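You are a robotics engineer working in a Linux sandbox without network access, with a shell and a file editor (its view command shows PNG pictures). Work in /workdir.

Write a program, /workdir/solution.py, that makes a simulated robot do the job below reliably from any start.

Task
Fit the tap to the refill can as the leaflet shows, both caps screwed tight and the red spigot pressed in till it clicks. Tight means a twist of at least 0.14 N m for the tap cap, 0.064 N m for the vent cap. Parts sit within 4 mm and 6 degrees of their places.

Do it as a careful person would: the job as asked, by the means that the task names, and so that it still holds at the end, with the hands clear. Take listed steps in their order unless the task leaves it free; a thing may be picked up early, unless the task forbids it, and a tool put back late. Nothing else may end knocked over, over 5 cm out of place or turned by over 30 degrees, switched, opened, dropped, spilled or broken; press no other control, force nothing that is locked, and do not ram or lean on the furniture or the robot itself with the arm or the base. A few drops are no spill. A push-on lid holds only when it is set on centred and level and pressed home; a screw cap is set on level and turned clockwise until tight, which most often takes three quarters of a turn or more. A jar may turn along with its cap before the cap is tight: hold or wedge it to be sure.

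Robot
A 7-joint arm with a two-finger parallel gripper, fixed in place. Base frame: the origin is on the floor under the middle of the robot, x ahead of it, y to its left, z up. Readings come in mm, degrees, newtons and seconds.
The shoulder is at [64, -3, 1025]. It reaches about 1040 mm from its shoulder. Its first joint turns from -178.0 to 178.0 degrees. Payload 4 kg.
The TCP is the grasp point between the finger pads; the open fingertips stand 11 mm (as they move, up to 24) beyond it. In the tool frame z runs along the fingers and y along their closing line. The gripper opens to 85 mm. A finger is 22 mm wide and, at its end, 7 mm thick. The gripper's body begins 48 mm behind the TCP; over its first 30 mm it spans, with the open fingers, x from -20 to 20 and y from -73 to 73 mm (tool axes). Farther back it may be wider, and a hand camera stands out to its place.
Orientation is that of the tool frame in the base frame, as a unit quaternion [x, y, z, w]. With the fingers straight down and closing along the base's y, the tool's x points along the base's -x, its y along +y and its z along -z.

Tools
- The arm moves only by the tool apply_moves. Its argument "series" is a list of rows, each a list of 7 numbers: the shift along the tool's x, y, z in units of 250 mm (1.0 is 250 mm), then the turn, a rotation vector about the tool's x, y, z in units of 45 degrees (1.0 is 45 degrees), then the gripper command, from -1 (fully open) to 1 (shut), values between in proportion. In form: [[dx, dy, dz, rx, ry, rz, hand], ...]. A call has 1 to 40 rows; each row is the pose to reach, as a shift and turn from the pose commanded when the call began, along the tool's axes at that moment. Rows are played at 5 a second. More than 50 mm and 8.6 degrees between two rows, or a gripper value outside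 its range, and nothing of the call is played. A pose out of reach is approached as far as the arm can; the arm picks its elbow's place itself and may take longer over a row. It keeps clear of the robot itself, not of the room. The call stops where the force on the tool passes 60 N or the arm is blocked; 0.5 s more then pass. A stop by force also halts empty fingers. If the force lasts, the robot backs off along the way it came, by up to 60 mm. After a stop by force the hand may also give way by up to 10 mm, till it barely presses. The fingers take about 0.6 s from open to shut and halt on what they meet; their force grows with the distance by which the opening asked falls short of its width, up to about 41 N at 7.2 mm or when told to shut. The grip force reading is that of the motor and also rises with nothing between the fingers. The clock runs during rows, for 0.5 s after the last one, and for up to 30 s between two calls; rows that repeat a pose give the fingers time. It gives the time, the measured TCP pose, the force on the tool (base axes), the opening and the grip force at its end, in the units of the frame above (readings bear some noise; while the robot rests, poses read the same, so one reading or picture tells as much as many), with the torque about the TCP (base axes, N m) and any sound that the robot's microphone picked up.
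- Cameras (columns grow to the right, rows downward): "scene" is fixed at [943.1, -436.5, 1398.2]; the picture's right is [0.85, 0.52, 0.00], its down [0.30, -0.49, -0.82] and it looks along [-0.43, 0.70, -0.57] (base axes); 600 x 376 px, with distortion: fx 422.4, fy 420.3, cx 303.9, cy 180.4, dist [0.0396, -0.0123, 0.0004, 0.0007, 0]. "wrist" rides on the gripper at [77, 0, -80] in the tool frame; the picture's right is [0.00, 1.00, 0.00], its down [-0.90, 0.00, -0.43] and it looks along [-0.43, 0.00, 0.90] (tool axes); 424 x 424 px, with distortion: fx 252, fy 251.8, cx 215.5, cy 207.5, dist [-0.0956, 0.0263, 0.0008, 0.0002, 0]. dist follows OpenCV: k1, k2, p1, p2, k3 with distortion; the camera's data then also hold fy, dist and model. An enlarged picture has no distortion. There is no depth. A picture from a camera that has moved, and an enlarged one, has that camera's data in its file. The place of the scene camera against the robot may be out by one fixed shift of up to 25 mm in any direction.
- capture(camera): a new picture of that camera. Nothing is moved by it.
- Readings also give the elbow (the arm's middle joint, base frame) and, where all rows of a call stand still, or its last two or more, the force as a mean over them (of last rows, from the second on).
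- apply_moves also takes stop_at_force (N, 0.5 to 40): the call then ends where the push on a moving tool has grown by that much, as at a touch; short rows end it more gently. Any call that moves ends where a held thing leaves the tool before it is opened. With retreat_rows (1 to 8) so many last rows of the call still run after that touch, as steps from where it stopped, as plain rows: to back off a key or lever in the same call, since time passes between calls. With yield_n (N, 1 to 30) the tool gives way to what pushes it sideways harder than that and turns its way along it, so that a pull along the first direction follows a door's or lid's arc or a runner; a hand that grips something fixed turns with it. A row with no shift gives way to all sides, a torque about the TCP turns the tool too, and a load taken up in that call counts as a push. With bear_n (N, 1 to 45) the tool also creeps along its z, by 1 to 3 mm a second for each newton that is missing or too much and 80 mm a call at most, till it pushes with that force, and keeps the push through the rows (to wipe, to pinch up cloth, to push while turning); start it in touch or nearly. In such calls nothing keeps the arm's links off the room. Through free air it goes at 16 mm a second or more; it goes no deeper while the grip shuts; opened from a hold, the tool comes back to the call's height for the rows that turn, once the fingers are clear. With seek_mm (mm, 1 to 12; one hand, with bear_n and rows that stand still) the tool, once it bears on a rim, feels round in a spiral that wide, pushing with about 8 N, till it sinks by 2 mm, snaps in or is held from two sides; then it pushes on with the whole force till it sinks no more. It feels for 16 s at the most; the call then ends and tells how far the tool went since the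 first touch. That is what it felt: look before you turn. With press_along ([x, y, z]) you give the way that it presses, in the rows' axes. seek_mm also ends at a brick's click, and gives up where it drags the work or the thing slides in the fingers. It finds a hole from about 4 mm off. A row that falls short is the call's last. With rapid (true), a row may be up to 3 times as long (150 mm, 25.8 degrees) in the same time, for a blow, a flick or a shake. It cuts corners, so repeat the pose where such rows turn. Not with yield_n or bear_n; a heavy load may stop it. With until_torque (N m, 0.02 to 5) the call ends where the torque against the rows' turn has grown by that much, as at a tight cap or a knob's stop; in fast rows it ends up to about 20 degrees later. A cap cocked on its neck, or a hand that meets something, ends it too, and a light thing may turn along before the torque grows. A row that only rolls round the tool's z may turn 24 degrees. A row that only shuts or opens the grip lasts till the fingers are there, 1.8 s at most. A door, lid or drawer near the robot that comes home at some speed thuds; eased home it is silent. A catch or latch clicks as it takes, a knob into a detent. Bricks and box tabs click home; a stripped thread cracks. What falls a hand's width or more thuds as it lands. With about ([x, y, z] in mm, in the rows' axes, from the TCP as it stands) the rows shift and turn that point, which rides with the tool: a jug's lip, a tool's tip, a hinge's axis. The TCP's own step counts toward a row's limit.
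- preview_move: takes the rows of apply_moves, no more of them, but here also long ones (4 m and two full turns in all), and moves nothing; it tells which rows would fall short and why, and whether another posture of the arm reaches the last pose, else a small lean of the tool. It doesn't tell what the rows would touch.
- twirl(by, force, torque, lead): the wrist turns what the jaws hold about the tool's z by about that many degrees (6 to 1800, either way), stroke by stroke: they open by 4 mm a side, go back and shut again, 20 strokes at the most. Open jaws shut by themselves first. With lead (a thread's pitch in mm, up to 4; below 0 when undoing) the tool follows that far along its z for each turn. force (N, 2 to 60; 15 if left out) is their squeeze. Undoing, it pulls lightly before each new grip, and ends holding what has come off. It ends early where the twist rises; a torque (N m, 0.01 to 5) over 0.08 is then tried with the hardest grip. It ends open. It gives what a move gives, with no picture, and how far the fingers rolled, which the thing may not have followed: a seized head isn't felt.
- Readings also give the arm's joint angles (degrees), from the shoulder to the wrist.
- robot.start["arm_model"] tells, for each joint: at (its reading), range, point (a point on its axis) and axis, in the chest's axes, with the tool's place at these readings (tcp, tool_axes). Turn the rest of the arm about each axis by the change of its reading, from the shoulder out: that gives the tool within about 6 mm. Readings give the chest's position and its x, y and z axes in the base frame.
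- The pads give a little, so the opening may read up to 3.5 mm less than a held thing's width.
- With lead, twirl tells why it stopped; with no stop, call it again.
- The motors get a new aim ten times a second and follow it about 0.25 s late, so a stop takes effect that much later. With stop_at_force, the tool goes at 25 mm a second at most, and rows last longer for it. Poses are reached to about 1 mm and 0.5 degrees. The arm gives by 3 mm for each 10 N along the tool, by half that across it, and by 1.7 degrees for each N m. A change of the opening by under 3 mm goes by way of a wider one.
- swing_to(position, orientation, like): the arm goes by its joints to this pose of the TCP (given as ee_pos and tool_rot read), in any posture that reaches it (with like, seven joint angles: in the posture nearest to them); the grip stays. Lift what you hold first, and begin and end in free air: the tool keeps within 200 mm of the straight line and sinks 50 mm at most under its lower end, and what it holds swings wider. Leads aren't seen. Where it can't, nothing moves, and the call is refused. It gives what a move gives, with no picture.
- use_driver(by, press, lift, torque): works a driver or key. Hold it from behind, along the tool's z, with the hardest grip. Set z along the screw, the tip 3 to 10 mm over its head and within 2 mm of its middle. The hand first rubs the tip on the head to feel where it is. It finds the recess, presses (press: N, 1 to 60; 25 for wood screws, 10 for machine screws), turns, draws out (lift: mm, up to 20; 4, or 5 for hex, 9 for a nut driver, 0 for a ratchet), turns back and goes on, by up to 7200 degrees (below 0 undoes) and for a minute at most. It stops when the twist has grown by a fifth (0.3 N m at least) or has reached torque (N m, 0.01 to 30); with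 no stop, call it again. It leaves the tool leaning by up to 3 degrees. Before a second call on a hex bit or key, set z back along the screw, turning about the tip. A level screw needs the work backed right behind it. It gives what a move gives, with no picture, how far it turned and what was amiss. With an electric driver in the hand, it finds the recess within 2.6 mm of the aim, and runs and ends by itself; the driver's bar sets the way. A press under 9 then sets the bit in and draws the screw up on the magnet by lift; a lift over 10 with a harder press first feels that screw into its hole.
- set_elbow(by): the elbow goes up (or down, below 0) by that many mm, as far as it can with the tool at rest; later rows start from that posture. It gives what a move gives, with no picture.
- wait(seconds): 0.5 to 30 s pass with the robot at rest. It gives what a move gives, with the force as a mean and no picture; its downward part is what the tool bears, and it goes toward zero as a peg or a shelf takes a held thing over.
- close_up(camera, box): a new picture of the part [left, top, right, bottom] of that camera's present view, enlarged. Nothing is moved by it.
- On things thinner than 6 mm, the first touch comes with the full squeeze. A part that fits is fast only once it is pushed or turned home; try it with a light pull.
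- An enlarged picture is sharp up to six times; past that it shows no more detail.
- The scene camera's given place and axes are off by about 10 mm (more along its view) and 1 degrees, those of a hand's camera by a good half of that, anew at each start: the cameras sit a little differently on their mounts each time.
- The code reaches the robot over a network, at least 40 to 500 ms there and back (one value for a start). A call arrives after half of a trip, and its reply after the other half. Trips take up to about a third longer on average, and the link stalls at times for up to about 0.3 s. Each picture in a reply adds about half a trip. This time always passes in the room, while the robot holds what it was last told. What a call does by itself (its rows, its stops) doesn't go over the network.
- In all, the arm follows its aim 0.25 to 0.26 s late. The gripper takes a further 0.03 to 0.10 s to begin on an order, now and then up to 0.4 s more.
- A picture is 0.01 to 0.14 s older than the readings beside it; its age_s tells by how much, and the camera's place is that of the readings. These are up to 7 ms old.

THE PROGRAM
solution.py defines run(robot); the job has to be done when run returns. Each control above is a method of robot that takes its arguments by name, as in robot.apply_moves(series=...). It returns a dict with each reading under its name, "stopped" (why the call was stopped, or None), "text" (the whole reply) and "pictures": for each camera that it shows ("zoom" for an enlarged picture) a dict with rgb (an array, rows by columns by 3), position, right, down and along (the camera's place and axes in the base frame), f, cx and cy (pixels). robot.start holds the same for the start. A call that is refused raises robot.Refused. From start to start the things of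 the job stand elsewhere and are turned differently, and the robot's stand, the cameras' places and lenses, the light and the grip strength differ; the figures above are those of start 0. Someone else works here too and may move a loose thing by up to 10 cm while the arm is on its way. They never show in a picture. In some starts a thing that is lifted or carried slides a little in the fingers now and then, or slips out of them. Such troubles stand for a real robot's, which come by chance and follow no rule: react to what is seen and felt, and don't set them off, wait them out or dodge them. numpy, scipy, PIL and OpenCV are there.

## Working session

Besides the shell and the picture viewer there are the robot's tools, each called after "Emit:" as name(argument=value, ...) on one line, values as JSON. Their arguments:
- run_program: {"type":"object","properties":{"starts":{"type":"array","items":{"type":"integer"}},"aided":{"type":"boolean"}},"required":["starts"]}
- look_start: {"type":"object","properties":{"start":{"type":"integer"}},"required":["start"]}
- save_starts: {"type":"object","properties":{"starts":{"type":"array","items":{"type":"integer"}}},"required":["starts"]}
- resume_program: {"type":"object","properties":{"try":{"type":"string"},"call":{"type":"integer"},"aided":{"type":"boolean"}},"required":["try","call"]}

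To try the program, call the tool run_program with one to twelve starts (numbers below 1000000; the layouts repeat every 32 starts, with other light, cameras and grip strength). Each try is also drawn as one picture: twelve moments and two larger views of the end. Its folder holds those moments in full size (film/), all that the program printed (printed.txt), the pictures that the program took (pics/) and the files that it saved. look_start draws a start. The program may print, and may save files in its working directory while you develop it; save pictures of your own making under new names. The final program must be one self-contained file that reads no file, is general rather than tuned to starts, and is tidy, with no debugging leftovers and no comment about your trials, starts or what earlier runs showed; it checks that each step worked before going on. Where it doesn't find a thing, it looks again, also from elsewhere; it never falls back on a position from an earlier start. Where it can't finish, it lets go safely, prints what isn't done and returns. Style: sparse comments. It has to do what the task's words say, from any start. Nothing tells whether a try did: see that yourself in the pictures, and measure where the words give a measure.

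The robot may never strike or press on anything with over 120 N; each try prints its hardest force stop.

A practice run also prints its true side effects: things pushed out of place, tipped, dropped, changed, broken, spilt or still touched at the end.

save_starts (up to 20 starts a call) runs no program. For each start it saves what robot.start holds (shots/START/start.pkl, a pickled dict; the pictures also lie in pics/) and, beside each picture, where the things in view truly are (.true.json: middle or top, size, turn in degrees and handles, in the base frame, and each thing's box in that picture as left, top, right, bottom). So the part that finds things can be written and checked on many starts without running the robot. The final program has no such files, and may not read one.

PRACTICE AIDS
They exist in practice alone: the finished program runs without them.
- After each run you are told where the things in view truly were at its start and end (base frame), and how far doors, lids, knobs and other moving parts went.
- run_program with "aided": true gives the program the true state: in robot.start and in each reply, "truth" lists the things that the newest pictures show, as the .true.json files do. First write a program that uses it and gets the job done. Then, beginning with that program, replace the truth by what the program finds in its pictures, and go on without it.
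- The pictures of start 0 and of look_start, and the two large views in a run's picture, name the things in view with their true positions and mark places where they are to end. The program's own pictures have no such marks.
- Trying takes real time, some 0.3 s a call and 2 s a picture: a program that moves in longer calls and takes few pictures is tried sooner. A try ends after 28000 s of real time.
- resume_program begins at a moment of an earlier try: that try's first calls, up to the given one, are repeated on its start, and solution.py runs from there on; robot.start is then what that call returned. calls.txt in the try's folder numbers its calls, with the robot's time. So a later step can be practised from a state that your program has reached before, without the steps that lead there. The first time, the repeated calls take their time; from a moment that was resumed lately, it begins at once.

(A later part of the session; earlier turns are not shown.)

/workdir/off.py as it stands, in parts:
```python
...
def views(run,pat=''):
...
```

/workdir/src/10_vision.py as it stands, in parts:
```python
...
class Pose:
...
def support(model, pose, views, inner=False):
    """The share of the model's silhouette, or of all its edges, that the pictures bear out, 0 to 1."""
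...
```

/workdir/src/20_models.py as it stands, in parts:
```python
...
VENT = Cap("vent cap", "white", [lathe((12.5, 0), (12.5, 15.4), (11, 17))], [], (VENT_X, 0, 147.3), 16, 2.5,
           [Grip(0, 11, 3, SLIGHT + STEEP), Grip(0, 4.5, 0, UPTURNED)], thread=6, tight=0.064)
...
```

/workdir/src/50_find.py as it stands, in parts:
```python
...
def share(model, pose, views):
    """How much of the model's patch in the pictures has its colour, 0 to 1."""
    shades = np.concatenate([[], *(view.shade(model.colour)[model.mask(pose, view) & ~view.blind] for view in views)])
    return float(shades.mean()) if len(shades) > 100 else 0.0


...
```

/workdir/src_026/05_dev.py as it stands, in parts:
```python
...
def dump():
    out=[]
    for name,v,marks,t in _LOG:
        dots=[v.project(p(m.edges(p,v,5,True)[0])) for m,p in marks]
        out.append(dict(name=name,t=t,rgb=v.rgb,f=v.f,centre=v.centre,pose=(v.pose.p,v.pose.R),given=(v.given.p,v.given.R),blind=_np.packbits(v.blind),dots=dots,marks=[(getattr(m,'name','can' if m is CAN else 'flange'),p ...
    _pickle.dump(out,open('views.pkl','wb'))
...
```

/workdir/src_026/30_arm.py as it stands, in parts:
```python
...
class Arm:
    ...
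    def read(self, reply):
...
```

```bash
cd /workdir && cat src/50_find.py; cat sm.py vm.py
```

```text
# ---------------------------------------------------------------- finding things

def overlap(model, pose, views):
    """How well the model's outline and the patch of its colour cover each other, 0 to 1."""
    shares = []
    for view in views:
        inside = model.mask(pose, view)
        around = grown(inside, 0.35 * model.radius * view.scale(pose(model.middle))) & ~inside & ~view.blind
        inside &= ~view.blind
        if inside.sum() > 100:
            shade = view.shade(model.colour)
            shares.append(shade[inside].sum() / (inside.sum() + shade[around].sum()))
    return float(np.mean(shares)) if shares else 0.0


def share(model, pose, views):
    """How much of the model's patch in the pictures has its colour, 0 to 1."""
    shades = np.concatenate([[], *(view.shade(model.colour)[model.mask(pose, view) & ~view.blind] for view in views)])
    return float(shades.mean()) if len(shades) > 100 else 0.0


def find_can(views):
    """The can's pose in wide pictures, or None."""
    rough = guess_can(views)
    if rough is None:
        return None
    normal, right, used = 0.01 * np.eye(3), 0.01 * rough, []
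    for view in views:
        middle, area, whole = largest_blob(view, "yellow")
        if area > 1200:
            ray = unit(view.pose.R @ view.rays(middle))
            across = np.eye(3) - np.outer(ray, ray)
            if np.linalg.norm(across @ (rough - view.pose.p)) < 250:
                weight = 1.0 if whole else 0.1
                normal, right = normal + weight * across, right + weight * across @ view.pose.p
                used.append(view)
    middle = np.linalg.solve(normal, right)
    stages = [(r, True) for r in (35, 35, 30, 25, 20, 15, 15, 10, 10, 8)]
    poses = [fit(CAN, Pose(middle, turn(Z, yaw)).shifted(turn(Z, yaw) @ [-45, 0, -80]), used[:5], stages, UPRIGHT)
             for yaw in range(0, 360, 45)]
    poses += [fit(CAN, max(poses, key=lambda p: overlap(CAN, p, used)) @ Pose((80, 0, 0), turn(Z, 180)), used, stages[5:], UPRIGHT)]
    pose = max(poses, key=lambda p: overlap(CAN, p, used))
    pose = fit(CAN, pose, used, [(6, True), (6, True), (4, False), (3, False), (3, False)], UPRIGHT)
    note("can", pose.p, round(pose.yaw, 1), "overlap", round(overlap(CAN, pose, used), 2))  # DEV
    return pose if overlap(CAN, pose, used) > 0.62 else None


def find_leaflet(points, can, views):
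    """The leaning sheet's pose, or None: its plane from the features on it, its ends from the table beside it."""
    height = points[:, 2] - can.p[2]
    points = points[(height > 15) & (height < 290) & (np.linalg.norm(points - can.p, axis=1) < 750)]
    points = points[np.min([s.gap(can.local(points)) for s in CAN.solids], axis=0) > 10]
    if len(points) < 20:
        return None
    rng, best = np.random.default_rng(0), np.zeros(len(points), bool)
    for a, b, c in points[rng.integers(len(points), size=(1500, 3))]:
        normal = np.cross(b - a, c - a)
        if np.linalg.norm(normal) > 1000 and 0.2 < abs(unit(normal)[2]) < 0.85:
            on = np.abs((points - a) @ unit(normal)) < 4
            best = on if on.sum() > best.sum() else best
    if best.sum() < 20:
        return None
    middle = points[best].mean(0)
    normal = np.linalg.svd(points[best] - middle, full_matrices=False)[2][2]
    normal *= np.sign(normal[2])
    along = unit(np.cross(Z, normal))
    up = np.cross(normal, along)
    pose = Pose(middle - up * (middle[2] - can.p[2]) / up[2], np.array([along, up, normal]).T)
    xs = np.arange(-500.0, 500, 2)
    foot = pose(box(xs, range(8, 80, 6), [0])).reshape(len(xs), -1, 3)
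    paper, seen = np.zeros((2, len(xs)))
    for view in views:
        uv = view.project(foot)
        clear = view.sees(uv) & (view.sample(CAN.mask(can, view).astype(np.float32), uv) == 0)
        clear &= unit(view.pose.p - pose.p) @ normal > 0.3
        bare = view.shade("wood") * (1 - view.shade("yellow"))
        paper += ((view.sample(view.shade("white") - bare, uv) * clear).sum(1))
        seen += clear.sum(1)
    middle = xs[np.convolve(paper / (seen + 3), np.ones(LEAFLET_WIDTH // 2), "same").argmax()]
    note("leaflet", best.sum(), pose([middle, 0, 0]), round(heading(along), 1), round(angle(up, Z), 1))  # DEV
    return pose.shifted(along * middle)


class Plan:
    """The table seen from above, put together from wide pictures."""
    CELL = 2.5

    def __init__(self, views, room):
        self.views, self.table, self.can = views, room.table, room.things[CAN]
        steps = np.arange(-700, 700, self.CELL)
        self.xy = np.stack(np.meshgrid(steps, steps), -1) + self.can.p[:2]
        self.on_can = CAN.solids[0].gap(self.can.local(self.points(70))) < 0
        self.weights = {}
        self.hidden = {view: view.blind | (LEAFLET in room.things and grown(LEAFLET.mask(room.things[LEAFLET], view), 1))
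                       for view in views}

    def points(self, height):
        return np.dstack([self.xy, np.full(self.xy.shape[:2], self.table + height)])

    def warp(self, view, image, height):
        lens = np.array([[view.f, 0, view.centre[0]], [0, view.f, view.centre[1]], [0, 0, 1]])
        origin = np.r_[self.xy[0, 0], self.table + height] - view.pose.p
        matrix = lens @ view.pose.R.T @ np.array([X * self.CELL, Y * self.CELL, origin]).T
        return cv2.warpPerspective(image.astype(np.float32), matrix, self.xy.shape[:2],
                                   flags=cv2.INTER_LINEAR | cv2.WARP_INVERSE_MAP)

    def mosaic(self, image, height):
        """What the pictures show at each cell at that height; near and steep pictures count most."""
        if height not in self.weights:
            self.weights[height] = []
            for view in self.views:
                drop = view.pose.p[2] - self.table - height
                far = ((self.xy - view.pose.p[:2]) ** 2).sum(2).astype(np.float32) + drop ** 2
                seen = ~self.hidden[view] & ~(CAN.mask(self.can, view) & (height < CAN_TOP))
                steep = (far < 3 * drop ** 2) * (drop * 450 / far) ** 2
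                self.weights[height].append(steep * (self.warp(view, seen, height) > 0.99))
        weights = self.weights[height]
        return (sum(self.warp(v, image(v), height) * w for v, w in zip(self.views, weights))
                / (sum(weights) + 0.03)).astype(np.float32)

    def coloured(self, colour, height):
        return self.mosaic(lambda view: view.shade(colour), height)

    def band(self, inner, outer):
        steps = np.arange(-np.ceil(outer / self.CELL), np.ceil(outer / self.CELL) + 1) * self.CELL
        radius = np.hypot(*np.meshgrid(steps, steps))
        return ((radius >= inner) & (radius <= outer)).astype(np.uint8)

    def mean(self, image, inner, outer):
        kernel = self.band(inner, outer)
        return cv2.filter2D(image, -1, kernel / kernel.sum())

    def candidates(self, part, count=3):
        """The likeliest places of a part's middle, on the table or on the can, best first."""
        inside, outside, heights = {
            STRAINER: ((0, 20), [(36, 46)], (26, 36)), RING: ((18, 22), [(0, 11), (30, 38)], (4, 14, 24)),
            CAP: ((0, 22), [(42, 52)], (26,)), SPIGOT: ((0, 9), [(26, 34)], (12, 30)),
            VENT: ((0, 9), [(21, 28)], (14, 24))}[part]
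        found = []
        for height in (*heights, CAN_TOP + heights[0]):
            shade = self.coloured(part.colour, height)
            shade = cv2.morphologyEx(shade, cv2.MORPH_TOPHAT, self.band(0, part.radius + 16))
            ground = (self.coloured("yellow", height) if height > CAN_TOP
                      else self.coloured("wood", height) + 0.3 * self.coloured("mat", height))
            ground = self.mean(ground, *outside[-1])
            score = self.mean(shade, *inside) - 0.8 * np.max([self.mean(shade, *b) for b in outside], axis=0)
            score *= ramp(ground, 0.1, 0.4) * (self.on_can == (height > CAN_TOP))
            peaks = (score > 0.15) & (score == cv2.dilate(score, np.ones((15, 15), np.uint8)))
            found += [(score[i, j], np.r_[self.xy[i, j], self.table + height]) for i, j in np.argwhere(peaks)]
        kept = []
        for score, point in sorted(found, key=lambda f: -f[0]):
            if all(np.linalg.norm(point - other) > 35 for other in kept[:count]) and len(kept) < count:
                kept.append(point)
                note("  candidate", part.name, round(float(score), 2), point)  # DEV
        return kept

    def board(self):
        """The pose of the parts board, which is yellower than the table, or None."""
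        wood = np.float32(self.coloured("wood", BOARD_TOP) * (1 - self.coloured("yellow", BOARD_TOP)) > 0.7)
        tint = self.mosaic(lambda v: (v.smooth[..., 0] - v.smooth[..., 2]) / (v.smooth[..., [0, 2]].sum(2) + 8), BOARD_TOP)
        black = self.mean(self.coloured("black", 28), 0, 12)
        cells = np.stack(np.meshgrid(*[np.arange(-64, 65) * self.CELL] * 2, [0]), -1)[:, :, 0]

        def average(patch):
            kernel = (patch / patch.sum()).astype(np.float32)
            cover = cv2.filter2D(wood, -1, kernel)
            return cv2.filter2D(tint * wood, -1, kernel) / (cover + 1e-3), cover

        best = 0, None
        for yaw in range(0, 180, 4):
            gap = (np.abs(cells @ turn(Z, yaw)) - [85, 100, 200]).max(2)
            (inside, covered), (beside, framed) = average(gap < 0), average((gap > 3) & (gap < 22))
            score = (inside - beside) * ramp(covered, 0.45, 0.65) * ramp(framed, 0.3, 0.5)
            if score.max() > best[0]:
                best = score.max(), Pose([*self.xy.reshape(-1, 2)[score.argmax()], self.table], turn(Z, yaw))
        if best[0] < 0.03:
            return None
        pose = fit(Model("wood", [BOARD.solids[0].points]), best[1], self.views, [(r, False) for r in (7, 5, 4, 3)], UPRIGHT[[0, 1, 3]])

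        def holder(pose):
            j, i = np.round((pose(HOLDER)[:2] - self.xy[0, 0]) / self.CELL).astype(int).clip(0, len(black) - 1)
            return black[i, j]

        note("  board", round(float(best[0]), 3), pose.p, round(pose.yaw, 1))  # DEV
        return max((pose, pose.turned(turn(Z, 180))), key=holder)

    def clutter(self, colour):
        """Points on the things of that colour that stand about."""
        shades = {view: cv2.dilate(view.shade(colour), np.ones((2, 2), np.uint8)) for view in self.views}
        return np.vstack([self.points(h)[::2, ::2][self.mosaic(shades.get, h)[::2, ::2] > 0.7] for h in (14, 24, 36, 50, 65)])

    def spots(self):
        """Points with bare table all round them."""
        wood = self.coloured("wood", 0) * (1 - self.coloured("yellow", 0))
        return self.points(0)[::8, ::8][self.mean(wood, 0, 50)[::8, ::8] > 0.93]


def near_edge(spots, shoulder):
    """The line along which the bare table ends toward the robot: with (x, y, 1) it gives the way beyond it."""
    if len(spots) < 30:
        return np.zeros(3)
    hull = ConvexHull(spots[:, :2], qhull_options="QJ")
    lengths = np.linalg.norm(np.diff(hull.points[hull.simplices], axis=1)[:, 0], axis=1)
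    return hull.equations[(lengths * (hull.equations @ [*shoulder[:2], 1] > 0)).argmax()]


def rating(part, pose, views):
    return support(part, pose, views) + 0.5 * overlap(part, pose, views)


def shows(model, pose, views, least=0.45):
    edges, colour = support(model, pose, views), share(model, pose, views)
    return edges > least and colour > 0.4 or edges > 0.8 and colour > 0.12


def refine(part, pose, views, free=ANY):
    """The pose fitted from a guess that is some millimetres off."""
    coarse = [(min(reach, 4.5) if part is RING else reach, True) for reach, _ in COARSE]
    tries = [fit(part, pose, views, coarse + FINE, free), fit(part, pose, views, [(4, False), (3, False)] + FINE, free)]
    return max(tries, key=lambda p: rating(part, p, views))


def hollow_up(pose, views):
    """Whether the vent cap's opening, which shows dark within its rim, is at the end taken for its top."""
    evidence = 0.0
    for view in views:
        facing = unit(view.pose.p - pose(VENT.middle)) @ pose.axis
        if abs(facing) > 0.25:
            z = VENT.height if facing > 0 else 0
            inner, rim = (view.sample(view.smooth[..., 1].copy(), view.project(pose(points))[None])[0] for points in (
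                np.vstack([circle(r, z, n=16) for r in (3, 5.5, 8)]), circle(10.6, z)))
            evidence += facing * (0.9 - (np.percentile(inner, 25) + 1) / (np.median(rim) + 1))
    return evidence > 0


def ring_guesses(middle, views):
    """The poses near that point, at any slant, in which the ring would lie on black in all pictures."""
    steps, rim = np.arange(-62, 63, 2.0), 11
    cells = (middle + box(steps, steps, steps)).reshape(len(steps), -1, 3)
    black = np.min([v.sample(v.shade("black"), v.project(cells), 0.4) for v in views], axis=0).reshape([len(steps)] * 3)
    cells, found = cells.reshape(*black.shape, 3)[rim:-rim, rim:-rim, rim:-rim].reshape(-1, 3), []

    def along(points):
        return np.mean([black[tuple(slice(rim + k, len(steps) - rim + k) for k in cell)]
                        for cell in np.round(points / 2).astype(int)], axis=0)

    for tilt in range(0, 91, 15):
        for R in (turn(Z, way) @ turn(Y, tilt) for way in range(0, 360 if tilt else 1, 15)):
            score = along(circle(20.3, 0, n=20) @ R.T) - 0.5 * along(circle(8, 0, n=4) @ R.T)
            found.append((score.max(), Pose(cells[score.argmax()] - R @ RING.middle, R)))
    return [pose for _, pose in sorted(found, key=lambda pair: -pair[0])[:5]]


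def recognise(part, middle, views, table):
    """The part's pose near that point and over the table, whichever way it lies, or None."""
    def guesses(axes):
        for axis, yaw in itertools.product(axes, range(0, part.period or 1, 45)):
            R = shortest_turn(Z, axis) @ turn(Z, yaw)
            yield fit(part, Pose(middle - R @ part.middle, R), views, [(14, True)] * (0 if part is RING else 3), SLIDE)

    def rated(guess, free):
        pose = fit(part, refine(part, guess, views, free), views, FINE)
        return rating(part, pose, views) - 0.3 * (pose(part.points)[:, 2].min() < table - 3.5), pose

    best = max((rated(guess, UPRIGHT) for guess in guesses([Z])), key=lambda t: t[0])
    if best[0] < 1.2:
        middle = best[1](part.middle) if best[0] > 0.6 and part is not RING else middle
        others = ring_guesses(middle, views) if part is RING else guesses([Z, *circle(0.5, 0.87, n=4), -Z, *circle(1, 0, n=8)])
        best = max([(best[0] + 0.02, best[1]), *(rated(guess, ANY) for guess in others)], key=lambda t: t[0])
    pose = best[1]
    if part is VENT and hollow_up(pose, views) or part is RING and pose.tilt > 90:
        pose = fit(part, pose.turned(turn(pose.R[:, 0], 180), pose(part.middle)), views, FINE)
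    mark(views, part, pose)  # DEV
    note("  recognise", part.name, pose(part.middle), "tilt", round(pose.tilt, 1), "yaw", round(pose.yaw), "sup", round(support(part, pose, views), 2), "ov", round(overlap(part, pose, views), 2), "sh", round(share(part, pose, views), 2))  # DEV
    return pose if shows(part, pose, views) and best[0] > 0.85 else None
# sm.py RUN[:START].. : compact anomaly summary
import sys,glob,re
for a in sys.argv[1:]:
  for d in sorted(glob.glob('runs/%03d_start%s'%(int(a.split(':')[0]),(a+':*').split(':')[1]))):
    out=[];T=[];ncan=0;nre=0
    for l in open(d+'/notes.txt'):
        l=re.sub(r' +',' ',l.strip());t,_,b=l.partition(' ');w=b.split();f=lambda s:[float(x) for x in re.findall(r'-?\d+\.?\d*(?:e-?\d+)?',s)];n=f(b)
        if not w or not t.startswith('['): continue
        if w[0]=='pick': part=w[1]
        if w[0]=='!!':
            if "'row 1'" in b and 'travel' in b and 'look' in b or "'row 1'" in b and w[1]=="['pick'," or 'torque grew' in b and 'heard' not in b: continue
            if "'row 1'" in b and 'stopped' not in b: continue
            out.append(t+re.sub(r"stopped in |; the comm[^{]*|the force on the tool changed by as much as was asked|['\"]",'',b)[2:110])
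        elif w[0]=='recognise' and (n[-3]<0.7 or n[-5]>8): out.append(f'{t}rec {w[1]} tilt {n[-5]} sup {n[-3]} ov {n[-2]}')
        elif w[0]=='pick' and (n[0]>0 or n[2]>3): out.append(f'{t}pick {w[1]} {n[0]:.0f}/{n[2]:.0f}')
        elif w[0]=='hover' and (n[3]<0.6 or n[4]<0.45 or max(map(abs,n[:2]))>1.5): out.append(t+b)
        elif w[0]=='in' and (n[7]<0.6 or max(map(abs,n[:3]))>2.5 or max(map(abs,n[3:6]))>5): out.append(t+b)
        elif w[0]=='target' and (n[4]<0.55 or max(map(abs,n[:3]))>3 or abs(n[3])>2): out.append(t+b)
        elif w[0]=='lowered' and (abs(n[2])>4 or 'True' in b): out.append(t+b)
        elif w[0]=='regrip':
            nre+=1
            if abs(n[3])>2.5: out.append(t+b)
        elif w[0]=='travel' and n[1]<-3: out.append(t+b)
        elif w[0]=='examine': out.append(t+'ex '+w[1][:4]+' %.1f,%.1f,%.1f t%.0f'%tuple(n[:4])+(' y%.0f'%n[4] if w[1] in('tap','spigot') else '')+(' s%.2f'%n[5] if n[5]<0.7 else ''))
        elif w[0]=='rolled':
            if n[1]<6.5: T.append(n[6])
            elif n[0]<n[1]-6 and 'STOP' not in b: out.append(t+b[:20])
        elif w[0]=='TURNED': out.append(f'TURNED {n[0]:.0f} T{T} regrips {nre}');T=[];nre=0
        elif w[0]=='can' and 'sup' in b and min(n[4:])<0.65: out.append(t+b)
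        elif w[0]=='carry' and b.endswith('[]'): out.append(t+'NOWAY')
        elif w[0]=='press' and 'seek' in b: out.append(t+'seek '+b[b.find('['):][:22])
        elif w[0]=='check' and n[3]<0.8: out.append(t+b)
        elif w[0]=='gripped' and part=='spigot' and n[0]>9: out.append(t+b[:18])
        elif w[0] in('put','centred'): out.append(t+b[:12])
    print(d[5:],t,open(d+'/printed.txt').read().strip()[-200:],'\n  ',' | '.join(out),T or '')
# vm.py RUN regex [cols] [size] [t0 t1]: montage of kept views with fitted outlines -> v/m.png
import pickle,sys,re,glob,numpy as np
from PIL import Image,ImageDraw
nc=int(sys.argv[3]) if len(sys.argv)>3 else 5; S=int(sys.argv[4]) if len(sys.argv)>4 else 300
t0,t1=(float(sys.argv[5]),float(sys.argv[6])) if len(sys.argv)>5 else (0,1e9)
sel=[]
for r in sys.argv[1].split(','):
    log=pickle.load(open(glob.glob('/workdir/runs/%03d_start%s/views.pkl'%(int(r.split(':')[0]),(r+':*').split(':')[1]))[0],'rb'))
    sel+=[(r,i,l) for i,l in enumerate(log) if re.search(sys.argv[2],l['name']) and t0<=l['t']<=t1]
M=Image.new('RGB',(S*nc,S*((len(sel)+nc-1)//nc)))
for j,(r,i,l) in enumerate(sel):
    rgb=l['rgb'].copy();H,W=rgb.shape[:2];b=np.unpackbits(l['blind'])[:H*W].reshape(H,W)>0
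    rgb[b]=rgb[b]*0.8+[0,25,40]
    k=S/W;im=Image.fromarray(rgb).resize((S,int(H*k)),Image.LANCZOS);d=ImageDraw.Draw(im)
    for dots in l['dots'][-2:]:
        for x,y in dots: d.point(((x+.5)*k,(y+.5)*k),fill=(0,255,0))
    d.text((3,3),f"{r}:{i} {l['name']} t{l['t']:.0f}",fill=(255,0,255));M.paste(im,((j%nc)*S,(j//nc)*S))
M.save('/workdir/v/m.png')
```

```bash
cd /workdir && python3 sm.py 28:34 | cut -c2200-4500; ls runs/028_start34 runs/028_start32; grep -n "can \[" runs/028_start34/notes.txt runs/028_start43/notes.txt; grep -n "target" runs/028_start43/notes.txt | head -40
```

```text
 0.96 24.4 | [1106]NOWAY | [1127]in hand [ -4. -0.91 -18.72] [-5.33 3.23 -7.45] 1.0 1.0 0.99 23.4 | [1127]put down [61 | [1127]NOWAY | [1144]in hand [ 0.74 -1.23 25.95] [-3.22 23.69 0.9 ] 0.93 0.93 0.94 23.4 | [1151]lowered [5.46 0.1 0.68] 0.1 [1. 0. 0.8] True | [1168]rec vent tilt 38.8 sup 0.16 ov 0.3 | [1195]pick vent 7/7 | TURNED 452 T[0.56, 0.41, 0.31, 0.25, 0.23, 0.38, 0.27, 0.26, 0.15] regrips 9 | [1455]ex vent 94.8,0.1,147.4 t3 
runs/028_start32:
calls.txt
film
film.png
notes.txt
pics
printed.txt
solution.py
trace.txt
views.pkl

runs/028_start34:
calls.txt
film
film.png
notes.txt
pics
printed.txt
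solution.py
trace.txt
views.pkl
runs/028_start34/notes.txt:9:[30] can [530.65 455.29 739.2 ] 130.5 overlap 0.96
runs/028_start34/notes.txt:28:[59] can [530.69 455.56 739.23] 130.6 sup [0.87, 0.74, 0.89]
runs/028_start34/notes.txt:213:[747] can [531.71 457.82 739.42] 124.22 sup [0.77, 0.95, 0.71]
runs/028_start34/notes.txt:257:[872] can [531.81 457.99 739.73] 124.23 sup [0.93, 0.97, 0.91]
runs/028_start34/notes.txt:443:[1441] can [530.4  457.32 739.36] 123.2 sup [0.75, 0.98, 0.94]
runs/028_start43/notes.txt:10:[30] can [353.31 514.03 740.23] 31.5 overlap 0.82
runs/028_start43/notes.txt:31:[56] can [353.9  514.18 739.6 ] 31.43 sup [0.96, 0.9, 0.99]
runs/028_start43/notes.txt:174:[479] can [353.01 516.91 740.01] 27.51 sup [0.95, 0.91, 0.9]
runs/028_start43/notes.txt:220:[620] can [353.17 516.82 740.24] 27.43 sup [0.97, 0.97, 0.89]
runs/028_start43/notes.txt:370:[1056] can [351.79 519.62 740.29] 24.02 sup [0.97, 0.95, 0.97]
60:[142]   target [-1.88  2.19  0.  ] -1.02 0.89 0.79
115:[279]   target [-0.07 -0.41  0.  ] 0.21 0.99 0.92
134:[346]   target [-0.4   0.11  0.  ] 0.11 1.0 0.96
150:[369]   target [-0.51 -1.12  0.  ] 0.24 1.0 0.95
155:[410]   target [-0.15  0.91  0.  ] -0.17 1.0 0.95
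160:[447]   target [-0.33 -0.2   0.  ] 0.02 0.99 0.94
165:[462]   target [-0.52 -0.44  0.  ] 0.11 0.98 0.92
208:[590]   target [-0.17  0.1   0.  ] 0.0 0.97 0.85
298:[876]   target [-0.64 -1.02  0.  ] 0.29 1.0 0.79
301:[890]   target [ 0.79 -0.14  0.  ] -0.41 0.82 0.69
307:[912]   target [-0.04  0.16  0.  ] -0.06 0.82 0.69
312:[925]   target [ 0.05 -0.12  0.  ] 0.05 0.81 0.7
317:[940]   target [-0.09  0.1   0.  ] -0.03 0.8 0.69
324:[964]   target [ 0.1  -0.02  0.  ] -0.02 0.79 0.69
329:[980]   target [-0.61 -0.33  0.  ] 0.04 0.76 0.69
335:[994]   target [0.13 1.01 0.  ] -0.38 0.95 0.83
337:[997]   target [ 0.43 -0.03  0.  ] 0.22 0.93 0.76
339:[1007]   target [-0.2  -0.63  0.  ] 0.26 0.81 0.69
343:[1014]   target [-0.66  0.07  0.  ] -0.39 0.84 0.83
345:[1017]   target [0.47 0.05 0.  ] 0.24 0.89 0.81
351:[1032]   target [ 0.48 -0.1   0.  ] 0.15 0.8 0.68
356:[1038]   target [-0.46  0.75  0.  ] -1.43 0.9 0.8
358:[1040]   target [-0.33  0.31  0.  ] -0.18 0.91 0.79
360:[1041]   target [-0.23  0.33  0.  ] -0.19 0.86 0.8
362:[1042]   target [-0.1   0.35  0.  ] -0.19 0.84 0.83
364:[1043]   target [-1.97  1.47  0.  ] -1.46 0.78 0.84
```

```bash
cd /workdir && awk -F'[][]' '$2>=872 && $2<=1200' runs/028_start34/notes.txt | grep -v "travel\|candidate" | cut -c1-200 | head -90; python3 vm.py 28:32 "study" 3 340 100 160
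```

```text
[872] can [531.81 457.99 739.73] 124.23 sup [0.93, 0.97, 0.91]
[886]   recognise vent cap [874.35  81.07 748.68] tilt 0.3 yaw 1 sup 0.96 ov 0.94 sh 0.95
[886]   holds 31 6.1
[886] pick vent cap lean 21 w 25 tool lean 21 roll 14
[895]   hover [ 0.41 -0.16  0.  ] 1.0 0.96
[899]   gripped 24.6 43.0 [-0.06 -0.03  0.07]
[901]   in hand [ 0.02  0.56 -0.15] [-0.51 -0.48  0.63] 1.0 1.0 0.92 24.6
[901] carry 14 [(48, 50), (37, 33), (67, 86), (66, 68), (57, 64), (51, 60), (47, 59), (44, 44), (45, 48), (48, 59), (49, 65)]
[908] !! ['follow', 'follow'] stopped in row 9: the held thing left the tool; the commanded pose is now the measured one 
[931]   recognise vent cap [893.14 155.71 747.85] tilt 179.9 yaw -171 sup 0.98 ov 0.89 sh 0.9
[931]   holds 13 inf
[931] pick vent cap lean 144 w 25 tool lean 36 roll -119
[942]   hover [-0.96 -0.45  0.  ] 0.96 0.85
[945]   gripped 24.3 42.9 [-0.14 -0.1   0.65]
[947]   in hand [ 0.51 -0.43 -0.53] [ 0.91  0.52 -0.73] 1.0 1.0 0.76 24.3
[947] put down [534.75 247.84 752.23] 90 tool lean 53
[947] carry 10 [(45, 24), (52, 20), (66, 118)]
[965] !! ['follow', 'follow'] stopped in row 14: the held thing left the tool; the commanded pose is now the measured on 
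[996]   recognise vent cap [524.77 289.33 747.49] tilt 179.6 yaw -16 sup 0.97 ov 0.89 sh 0.9
[996]   holds 83 inf
[996] pick vent cap lean 144 w 25 tool lean 36 roll -36
[1001]   hover [-0.66 -0.14  0.  ] 0.91 0.88
[1005]   gripped 24.9 43.2 [ 0.01 -0.04 -0.07]
[1007]   in hand [ 0.58  0.63 -0.79] [-0.63  0.65 -0.38] 1.0 1.0 0.88 24.9
[1007] put down [573.02 207.12 752.23] 90 tool lean 54
[1007] carry 7 [(38, 10), (56, 21), (46, 15), (46, 14), (45, 17), (41, 10), (42, 12)]
[1012] !! ['follow', 'follow'] stopped in row 10: the held thing left the tool; the commanded pose is now the measured on 
[1040]   recognise vent cap [549.64 273.23 747.54] tilt 179.3 yaw 47 sup 0.95 ov 0.82 sh 0.83
[1040]   holds 81 inf
[1040] pick vent cap lean 144 w 25 tool lean 37 roll -51
[1046]   hover [-0.42  0.38  0.  ] 0.88 0.76
[1050]   gripped 24.4 43.0 [ 0.11 -0.14  0.45]
[1052]   in hand [-0.62 -0.26  0.06] [-2.53  2.34 -1.18] 0.94 0.94 0.76 24.4
[1052] put down [613.42 227.25 752.21] 90 tool lean 51
[1052] carry 8 [(36, 8), (52, 13), (43, 12), (53, 52), (42, 18), (39, 11), (39, 7), (40, 9)]
[1069] !! ['follow', 'carry']  {'out of reach, approached as far as the arm can': 'row 1'}
[1069]   in hand [ 0.94  0.7  -0.67] [ 1.81 -0.78  0.9 ] 1.0 1.0 0.91 24.4
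[1074]   lowered [0.72 1.2  0.09] 0.2 [ 0.1 -0.8  0.3] False
[1090]   recognise vent cap [611.81 235.   751.67] tilt 90.6 yaw -76 sup 0.84 ov 0.86 sh 0.88
[1090]   holds 27 11.4
[1090] pick vent cap lean 45 w 25 tool lean 46 roll 131
[1100]   hover [0.09 0.44 0.  ] 0.94 0.92
[1104]   gripped 24.4 43.0 [-0.04  0.11  0.09]
[1106]   in hand [0.37 2.56 0.39] [0.51 9.49 0.67] 0.88 0.88 0.96 24.4
[1106] carry 14 []
[1125]   in hand [ 0.58 -0.88 -0.5 ] [ 0.68 -1.9   0.23] 0.87 0.87 0.39 23.4
[1125]   target [ 0.74 -1.48  0.  ] 0.07 0.77 0.94
[1127]   in hand [ -4.    -0.91 -18.72] [-5.33  3.23 -7.45] 1.0 1.0 0.99 23.4
[1127]   target [ 0.22 -0.68  0.  ] 0.08 0.69 0.94
[1127] put down [614.46 228.19 764.26] 101 tool lean 46
[1127] carry 11 []
[1144]   in hand [ 0.74 -1.23 25.95] [-3.22 23.69  0.9 ] 0.93 0.93 0.94 23.4
[1151]   lowered [5.46 0.1  0.68] 0.1 [1.  0.  0.8] True
[1168]   recognise vent cap [606.32 235.87 692.63] tilt 38.8 yaw -168 sup 0.16 ov 0.3 sh 0.28
[1195]   recognise vent cap [613.36 203.35 748.19] tilt 0.5 yaw -16 sup 0.89 ov 0.87 sh 0.89
[1195]   holds 113 3.5
[1195] pick vent cap lean 7 w 25 tool lean 7 roll -68
```

View /workdir/v/m.png

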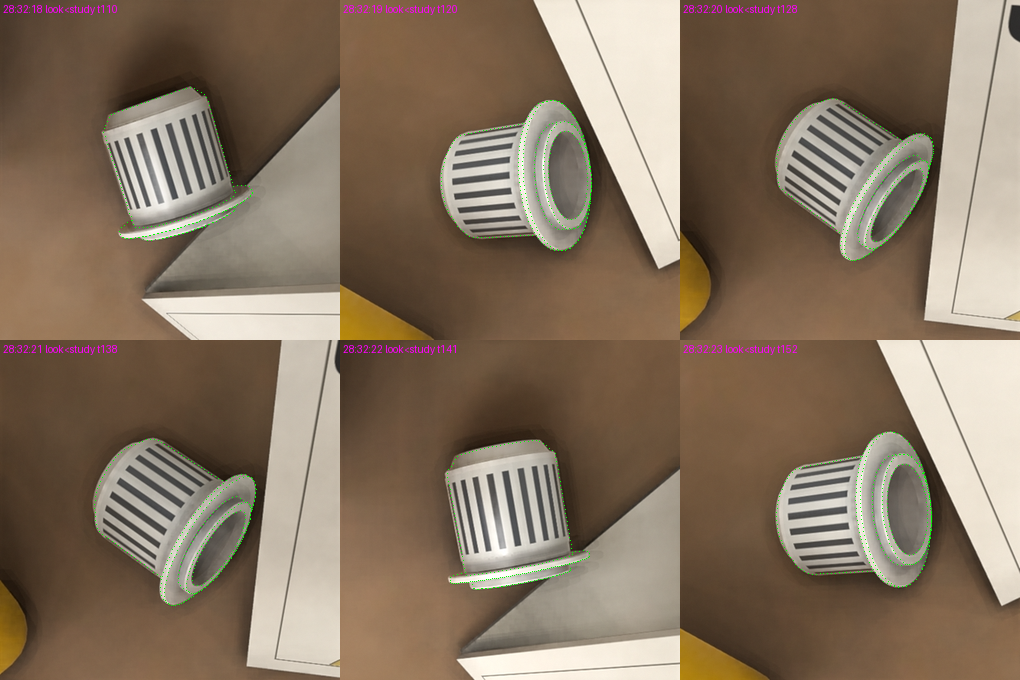

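```bash
cd /workdir && python3 vm.py 28:34 "inspect|pick" 3 340 1090 1150; awk '$1>=1100 && $1<=1152' runs/028_start34/trace.txt | cut -c1-220
```

```text
1101.7 play<line<pick p [615.4, 217.5, 766.0] yaw -71.1 lean 45.8 F [0.1, 0.6, -0.9] T [0.0, -0.02, 0.01] w 39.2 0.0 q [-3, 68, -7, 63, -39, 70, 128]  
1103.6 play<grip<pick p [615.6, 217.5, 766.3] yaw -71.2 lean 45.8 F [-0.04, 0.11, 0.09] T [0.0, 0.01, -0.04] w 24.4 43.0 q [-3, 68, -7, 63, -39, 70, 128]  
1106.0 play<line<pick p [617.4, 217.5, 810.9] yaw -71.2 lean 45.7 F [1.0, -0.5, -1.0] T [0.04, -0.05, 0.0] w 24.4 42.9 q [-3, 64, -8, 63, -38, 73, 125]  
1121.8 play<follow<follow p [460.0, 538.4, 932.3] yaw -27.0 lean 54.4 F [0.27, 0.24, -0.66] T [-0.01, 0.0, 0.0] w 23.4 41.0 q [83, 65, 26, 44, 31, 83, 76]  
1122.7 play<line<settle p [459.9, 538.5, 932.6] yaw -27.0 lean 54.4 F [-0.24, 0.45, -0.46] T [0.03, 0.01, 0.0] w 23.4 41.5 q [83, 65, 26, 44, 31, 83, 76]  
1123.5 play<line<settle p [460.4, 539.7, 933.4] yaw -27.1 lean 54.4 F [-0.1, -0.2, -0.4] T [-0.02, 0.01, 0.0] w 23.4 41.7 q [83, 65, 26, 43, 31, 84, 77]  
1124.3 play<line<settle p [460.6, 540.5, 934.2] yaw -27.1 lean 54.4 F [-0.1, -0.4, 0.3] T [-0.01, -0.03, 0.02] w 23.4 41.6 q [83, 66, 26, 43, 31, 84, 77]  
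1125.1 play<line<settle p [460.1, 540.4, 933.1] yaw -27.0 lean 54.4 F [0.4, -0.6, -0.1] T [0.0, 0.02, -0.01] w 23.4 41.6 q [83, 66, 26, 43, 31, 84, 77]  
1126.5 play<line<settle p [462.0, 541.1, 934.5] yaw -27.1 lean 52.2 F [1.1, 0.1, 0.0] T [0.01, 0.0, 0.01] w 23.4 41.6 q [82, 64, 25, 44, 30, 82, 77]  
1127.3 play<line<settle p [462.0, 541.0, 933.3] yaw -27.1 lean 52.3 F [0.2, -0.2, -0.4] T [0.03, 0.04, 0.0] w 23.4 41.6 q [82, 64, 25, 44, 30, 82, 77]  
1143.5 play<follow<follow p [615.8, 220.2, 791.2] yaw -70.9 lean 46.0 F [0.03, 0.01, -0.66] T [0.0, -0.01, 0.02] w 23.4 41.3 q [-3, 66, -8, 63, -38, 72, 126]  
1146.8 play<line<settle p [621.6, 212.4, 815.1] yaw -69.2 lean 22.2 F [0.7, 1.2, 0.6] T [-0.05, 0.02, 0.01] w 23.4 41.1 q [11, 56, 3, 64, -26, 68, 113]  
1147.6 play<line<settle p [620.6, 210.1, 815.4] yaw -69.2 lean 22.3 F [0.1, 0.3, 0.0] T [0.0, 0.0, -0.02] w 23.4 41.6 q [11, 56, 3, 65, -26, 68, 114]  
1148.4 play<line<lower p [620.7, 210.5, 813.1] yaw -69.2 lean 22.3 F [0.5, 0.8, 0.3] T [-0.02, -0.01, -0.03] w 23.4 41.2 q [11, 56, 3, 65, -26, 68, 114]  
1151.4 play<line<lower p [621.5, 210.6, 785.2] yaw -69.4 lean 22.3 F [1.0, 0.0, 0.8] T [-0.01, 0.04, -0.02] w 23.4 41.5 q [11, 58, 3, 65, -26, 66, 115]  
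```

View /workdir/v/m.png

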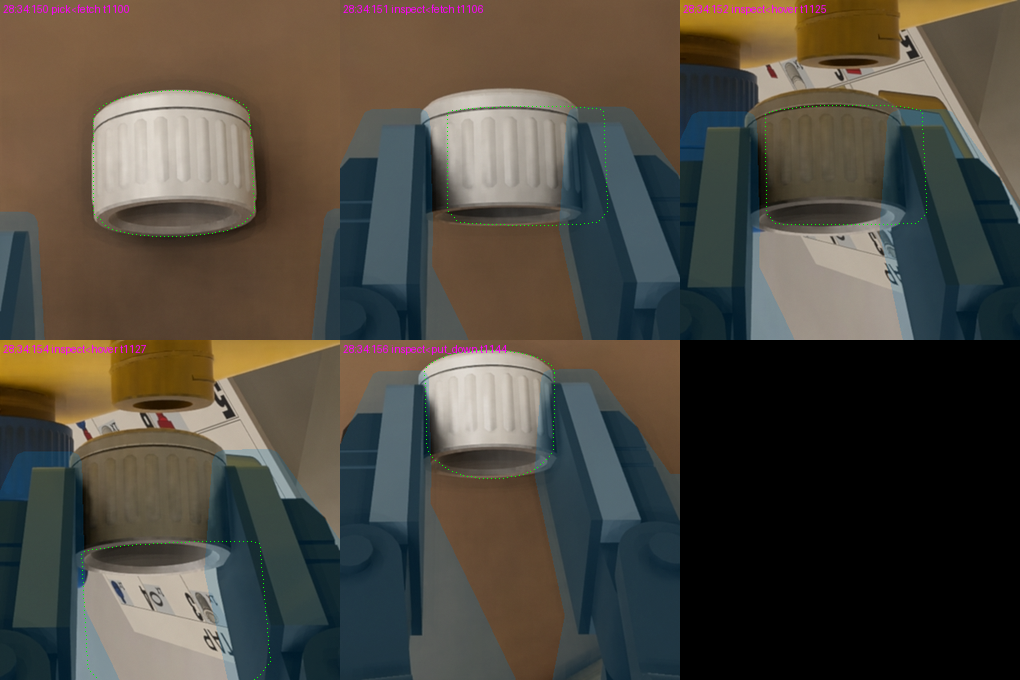

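```bash
cd /workdir && python3 vm.py 28:34 "study" 3 340 1075 1092; cat off.py; cat t16.py | head -40
```

```text
# offline helper: exec this, then views(run)
import os,glob,pickle
os.chdir('/tmp')
for f in sorted(glob.glob('/workdir/src/[0-8]*.py')): exec(open(f).read())
os.chdir('/workdir')
note=print
def views(run,pat=''):
    import re
    out=[]
    for i,l in enumerate(pickle.load(open(glob.glob('/workdir/runs/%03d_start%s/views.pkl'%(int(str(run).split(':')[0]),(str(run)+':*').split(':')[1]))[0],'rb'))):
        if not re.search(pat,l['name']): continue
        p,R=l['given'];v=View(dict(rgb=l['rgb'],f=l['f'],cx=l['centre'][0]+.5,cy=l['centre'][1]+.5,position=p,right=R[:,0],down=R[:,1],along=R[:,2]))
        v.pose=Pose(*l['pose']);H,W=l['rgb'].shape[:2];v.blind=np.unpackbits(l['blind'])[:H*W].reshape(H,W)>0;v.name=l['name'];v.marks=l['marks'];v.i=i;v.t=l['t']
        out.append(v)
    return out
def truth(start):
    import json
    d={}
    for c in ('scene','wrist'):
        for t in json.load(open(f'/workdir/shots/{start%32}/pics/000_{c}.true.json'))['things']: d[t['name']]=t
    return d
def montage(ims,nc,name='/workdir/v/m.png'):
    from PIL import Image
    H=max(i.shape[0] for i in ims);W=max(i.shape[1] for i in ims);M=Image.new('RGB',(W*nc,H*((len(ims)+nc-1)//nc)))
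    for j,i in enumerate(ims): M.paste(Image.fromarray(i if i.dtype==np.uint8 else (np.clip(i,0,1)*255).astype(np.uint8)),((j%nc)*W,(j//nc)*H))
    M.save(name)
exec(open('/workdir/off.py').read())
import time
vs=views('27:41','study');ims=[]
def draw(m,p,v):
    im=v.rgb.copy()
    for x,y in v.project(p(m.edges(p,v,7,True)[0])): cv2.circle(im,(int(x+.5),int(y+.5)),1,(0,255,0),-1)
    return cv2.resize(im,(300,300))
for t0,t1,pt in ((240,253,(515,395,753)),(303,313,(525,407,753)),(255,271,(375,632,753))):
    v=[x for x in vs if t0<=x.t<=t1];t=time.time();p=recognise(RING,np.array(pt,float),v,739.3);print(len(v),time.time()-t)
    if p: ims.append(draw(RING,p,v[0]))
class A: pass
for run,t in (('27:38',814),):
    v=[x for x in views(run,'inspect') if abs(x.t-t)<2][0];pk=[x for x in views(run,'pick') if abs(x.t-807)<2][0]
    job=load(None,'/tmp/job6.pkl');mount=v.given.inv()@v.pose;v.tool=v.given@job.eyes.given.inv();job.eyes.snap=lambda *a,**k:v;job.arm.holds=lambda:True;job.arm.width=7.7
    m=Pose(*v.marks[-1][1:]);job.arm.load=SPIGOT,v.tool.inv()@m;t=time.time();job.inspect();print(time.time()-t);ims.append(draw(SPIGOT,v.tool@job.arm.load[1],v))
montage(ims,5)
```

View /workdir/v/m.png

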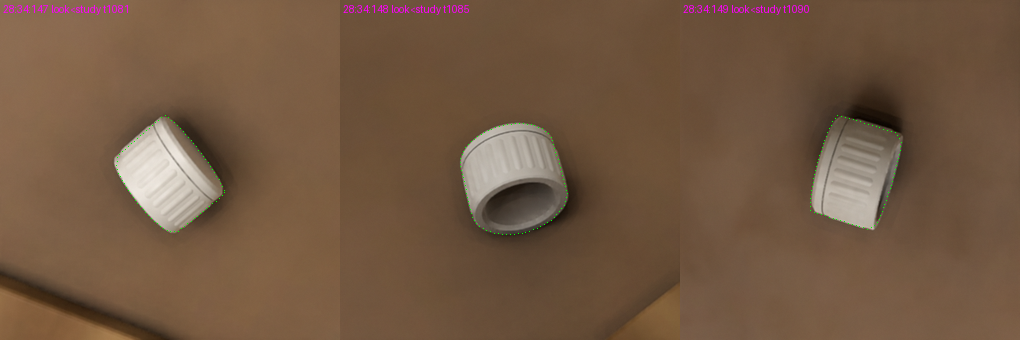

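```bash
cd /workdir && cat > t18.py <<'E'
exec(open('/workdir/off.py').read())
sets=[]
for d in sorted(glob.glob('runs/0[12][0-9]_start*')):
    if int(d[5:8])<18 or not os.path.exists(d+'/views.pkl'): continue
    r=d[5:8]+':'+d.split('start')[1]
    vs=[v for v in views(r,'study|locate') if any(m[0]=='vent cap' for m in v.marks)]
    groups={}
    for v in vs:
        m=[m for m in v.marks if m[0]=='vent cap'][-1];groups.setdefault(tuple(m[1].round(3)),[Pose(m[1],m[2]),[]])[1].append(v)
    for p,g in groups.values():
        if support(VENT,p,g)>0.6 and share(VENT,p,g)>0.4:
            for v in g: v.shades={}
            sets.append((r,g[-1].t,p,g))
class P(pickle.Pickler): pass
pickle.dump([(r,t,(p.p,p.R),[dict(rgb=v.rgb,f=v.f,c=v.centre,pose=(v.pose.p,v.pose.R),blind=np.packbits(v.blind)) for v in g]) for r,t,p,g in sets],open('/tmp/vents.pkl','wb'))
print(len(sets),[(r,round(t),round(p.tilt)) for r,t,p,g in sets])
E
python3 t18.py
```

```text
58 [('018:11', 642, 88), ('018:11', 691, 90), ('018:6', 583, 90), ('018:6', 626, 89), ('018:7', 620, 0), ('020:9', 551, 1), ('021:3', 82, 0), ('021:9', 66, 0), ('022:10', 71, 0), ('022:4', 72, 1), ('022:9', 65, 1), ('024:0', 532, 1), ('024:1', 507, 1), ('024:2', 631, 1), ('024:4', 735, 0), ('024:4', 784, 0), ('024:5', 601, 1), ('025:10', 577, 0), ('025:14', 653, 1), ('025:2', 536, 1), ('025:3', 586, 0), ('025:8', 694, 1), ('026:13', 693, 0), ('026:13', 744, 179), ('026:13', 769, 179), ('026:13', 795, 179), ('026:13', 818, 179), ('026:13', 843, 180), ('026:13', 868, 179), ('026:13', 894, 179), ('026:13', 917, 179), ('026:13', 942, 179), ('026:15', 677, 1), ('026:36', 614, 0), ('026:40', 743, 0), ('026:6', 488, 88), ('026:6', 538, 89), ('026:7', 1298, 0), ('027:33', 816, 1), ('027:33', 872, 88), ('027:38', 933, 89), ('027:38',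 1214, 56), ('027:38', 1313, 23), ('027:44', 582, 30), ('027:44', 655, 2), ('028:34', 886, 0), ('028:34', 931, 180), ('028:34', 996, 180), ('028:34', 1040, 179), ('028:34', 1090, 91), ('028:34', 1195, 1), ('028:43', 632, 92), ('028:43', 685, 140), ('028:43', 730, 87), ('028:43', 792, 89), ('028:43', 842, 90), ('028:45', 794, 0), ('028:46', 656, 0)]
```

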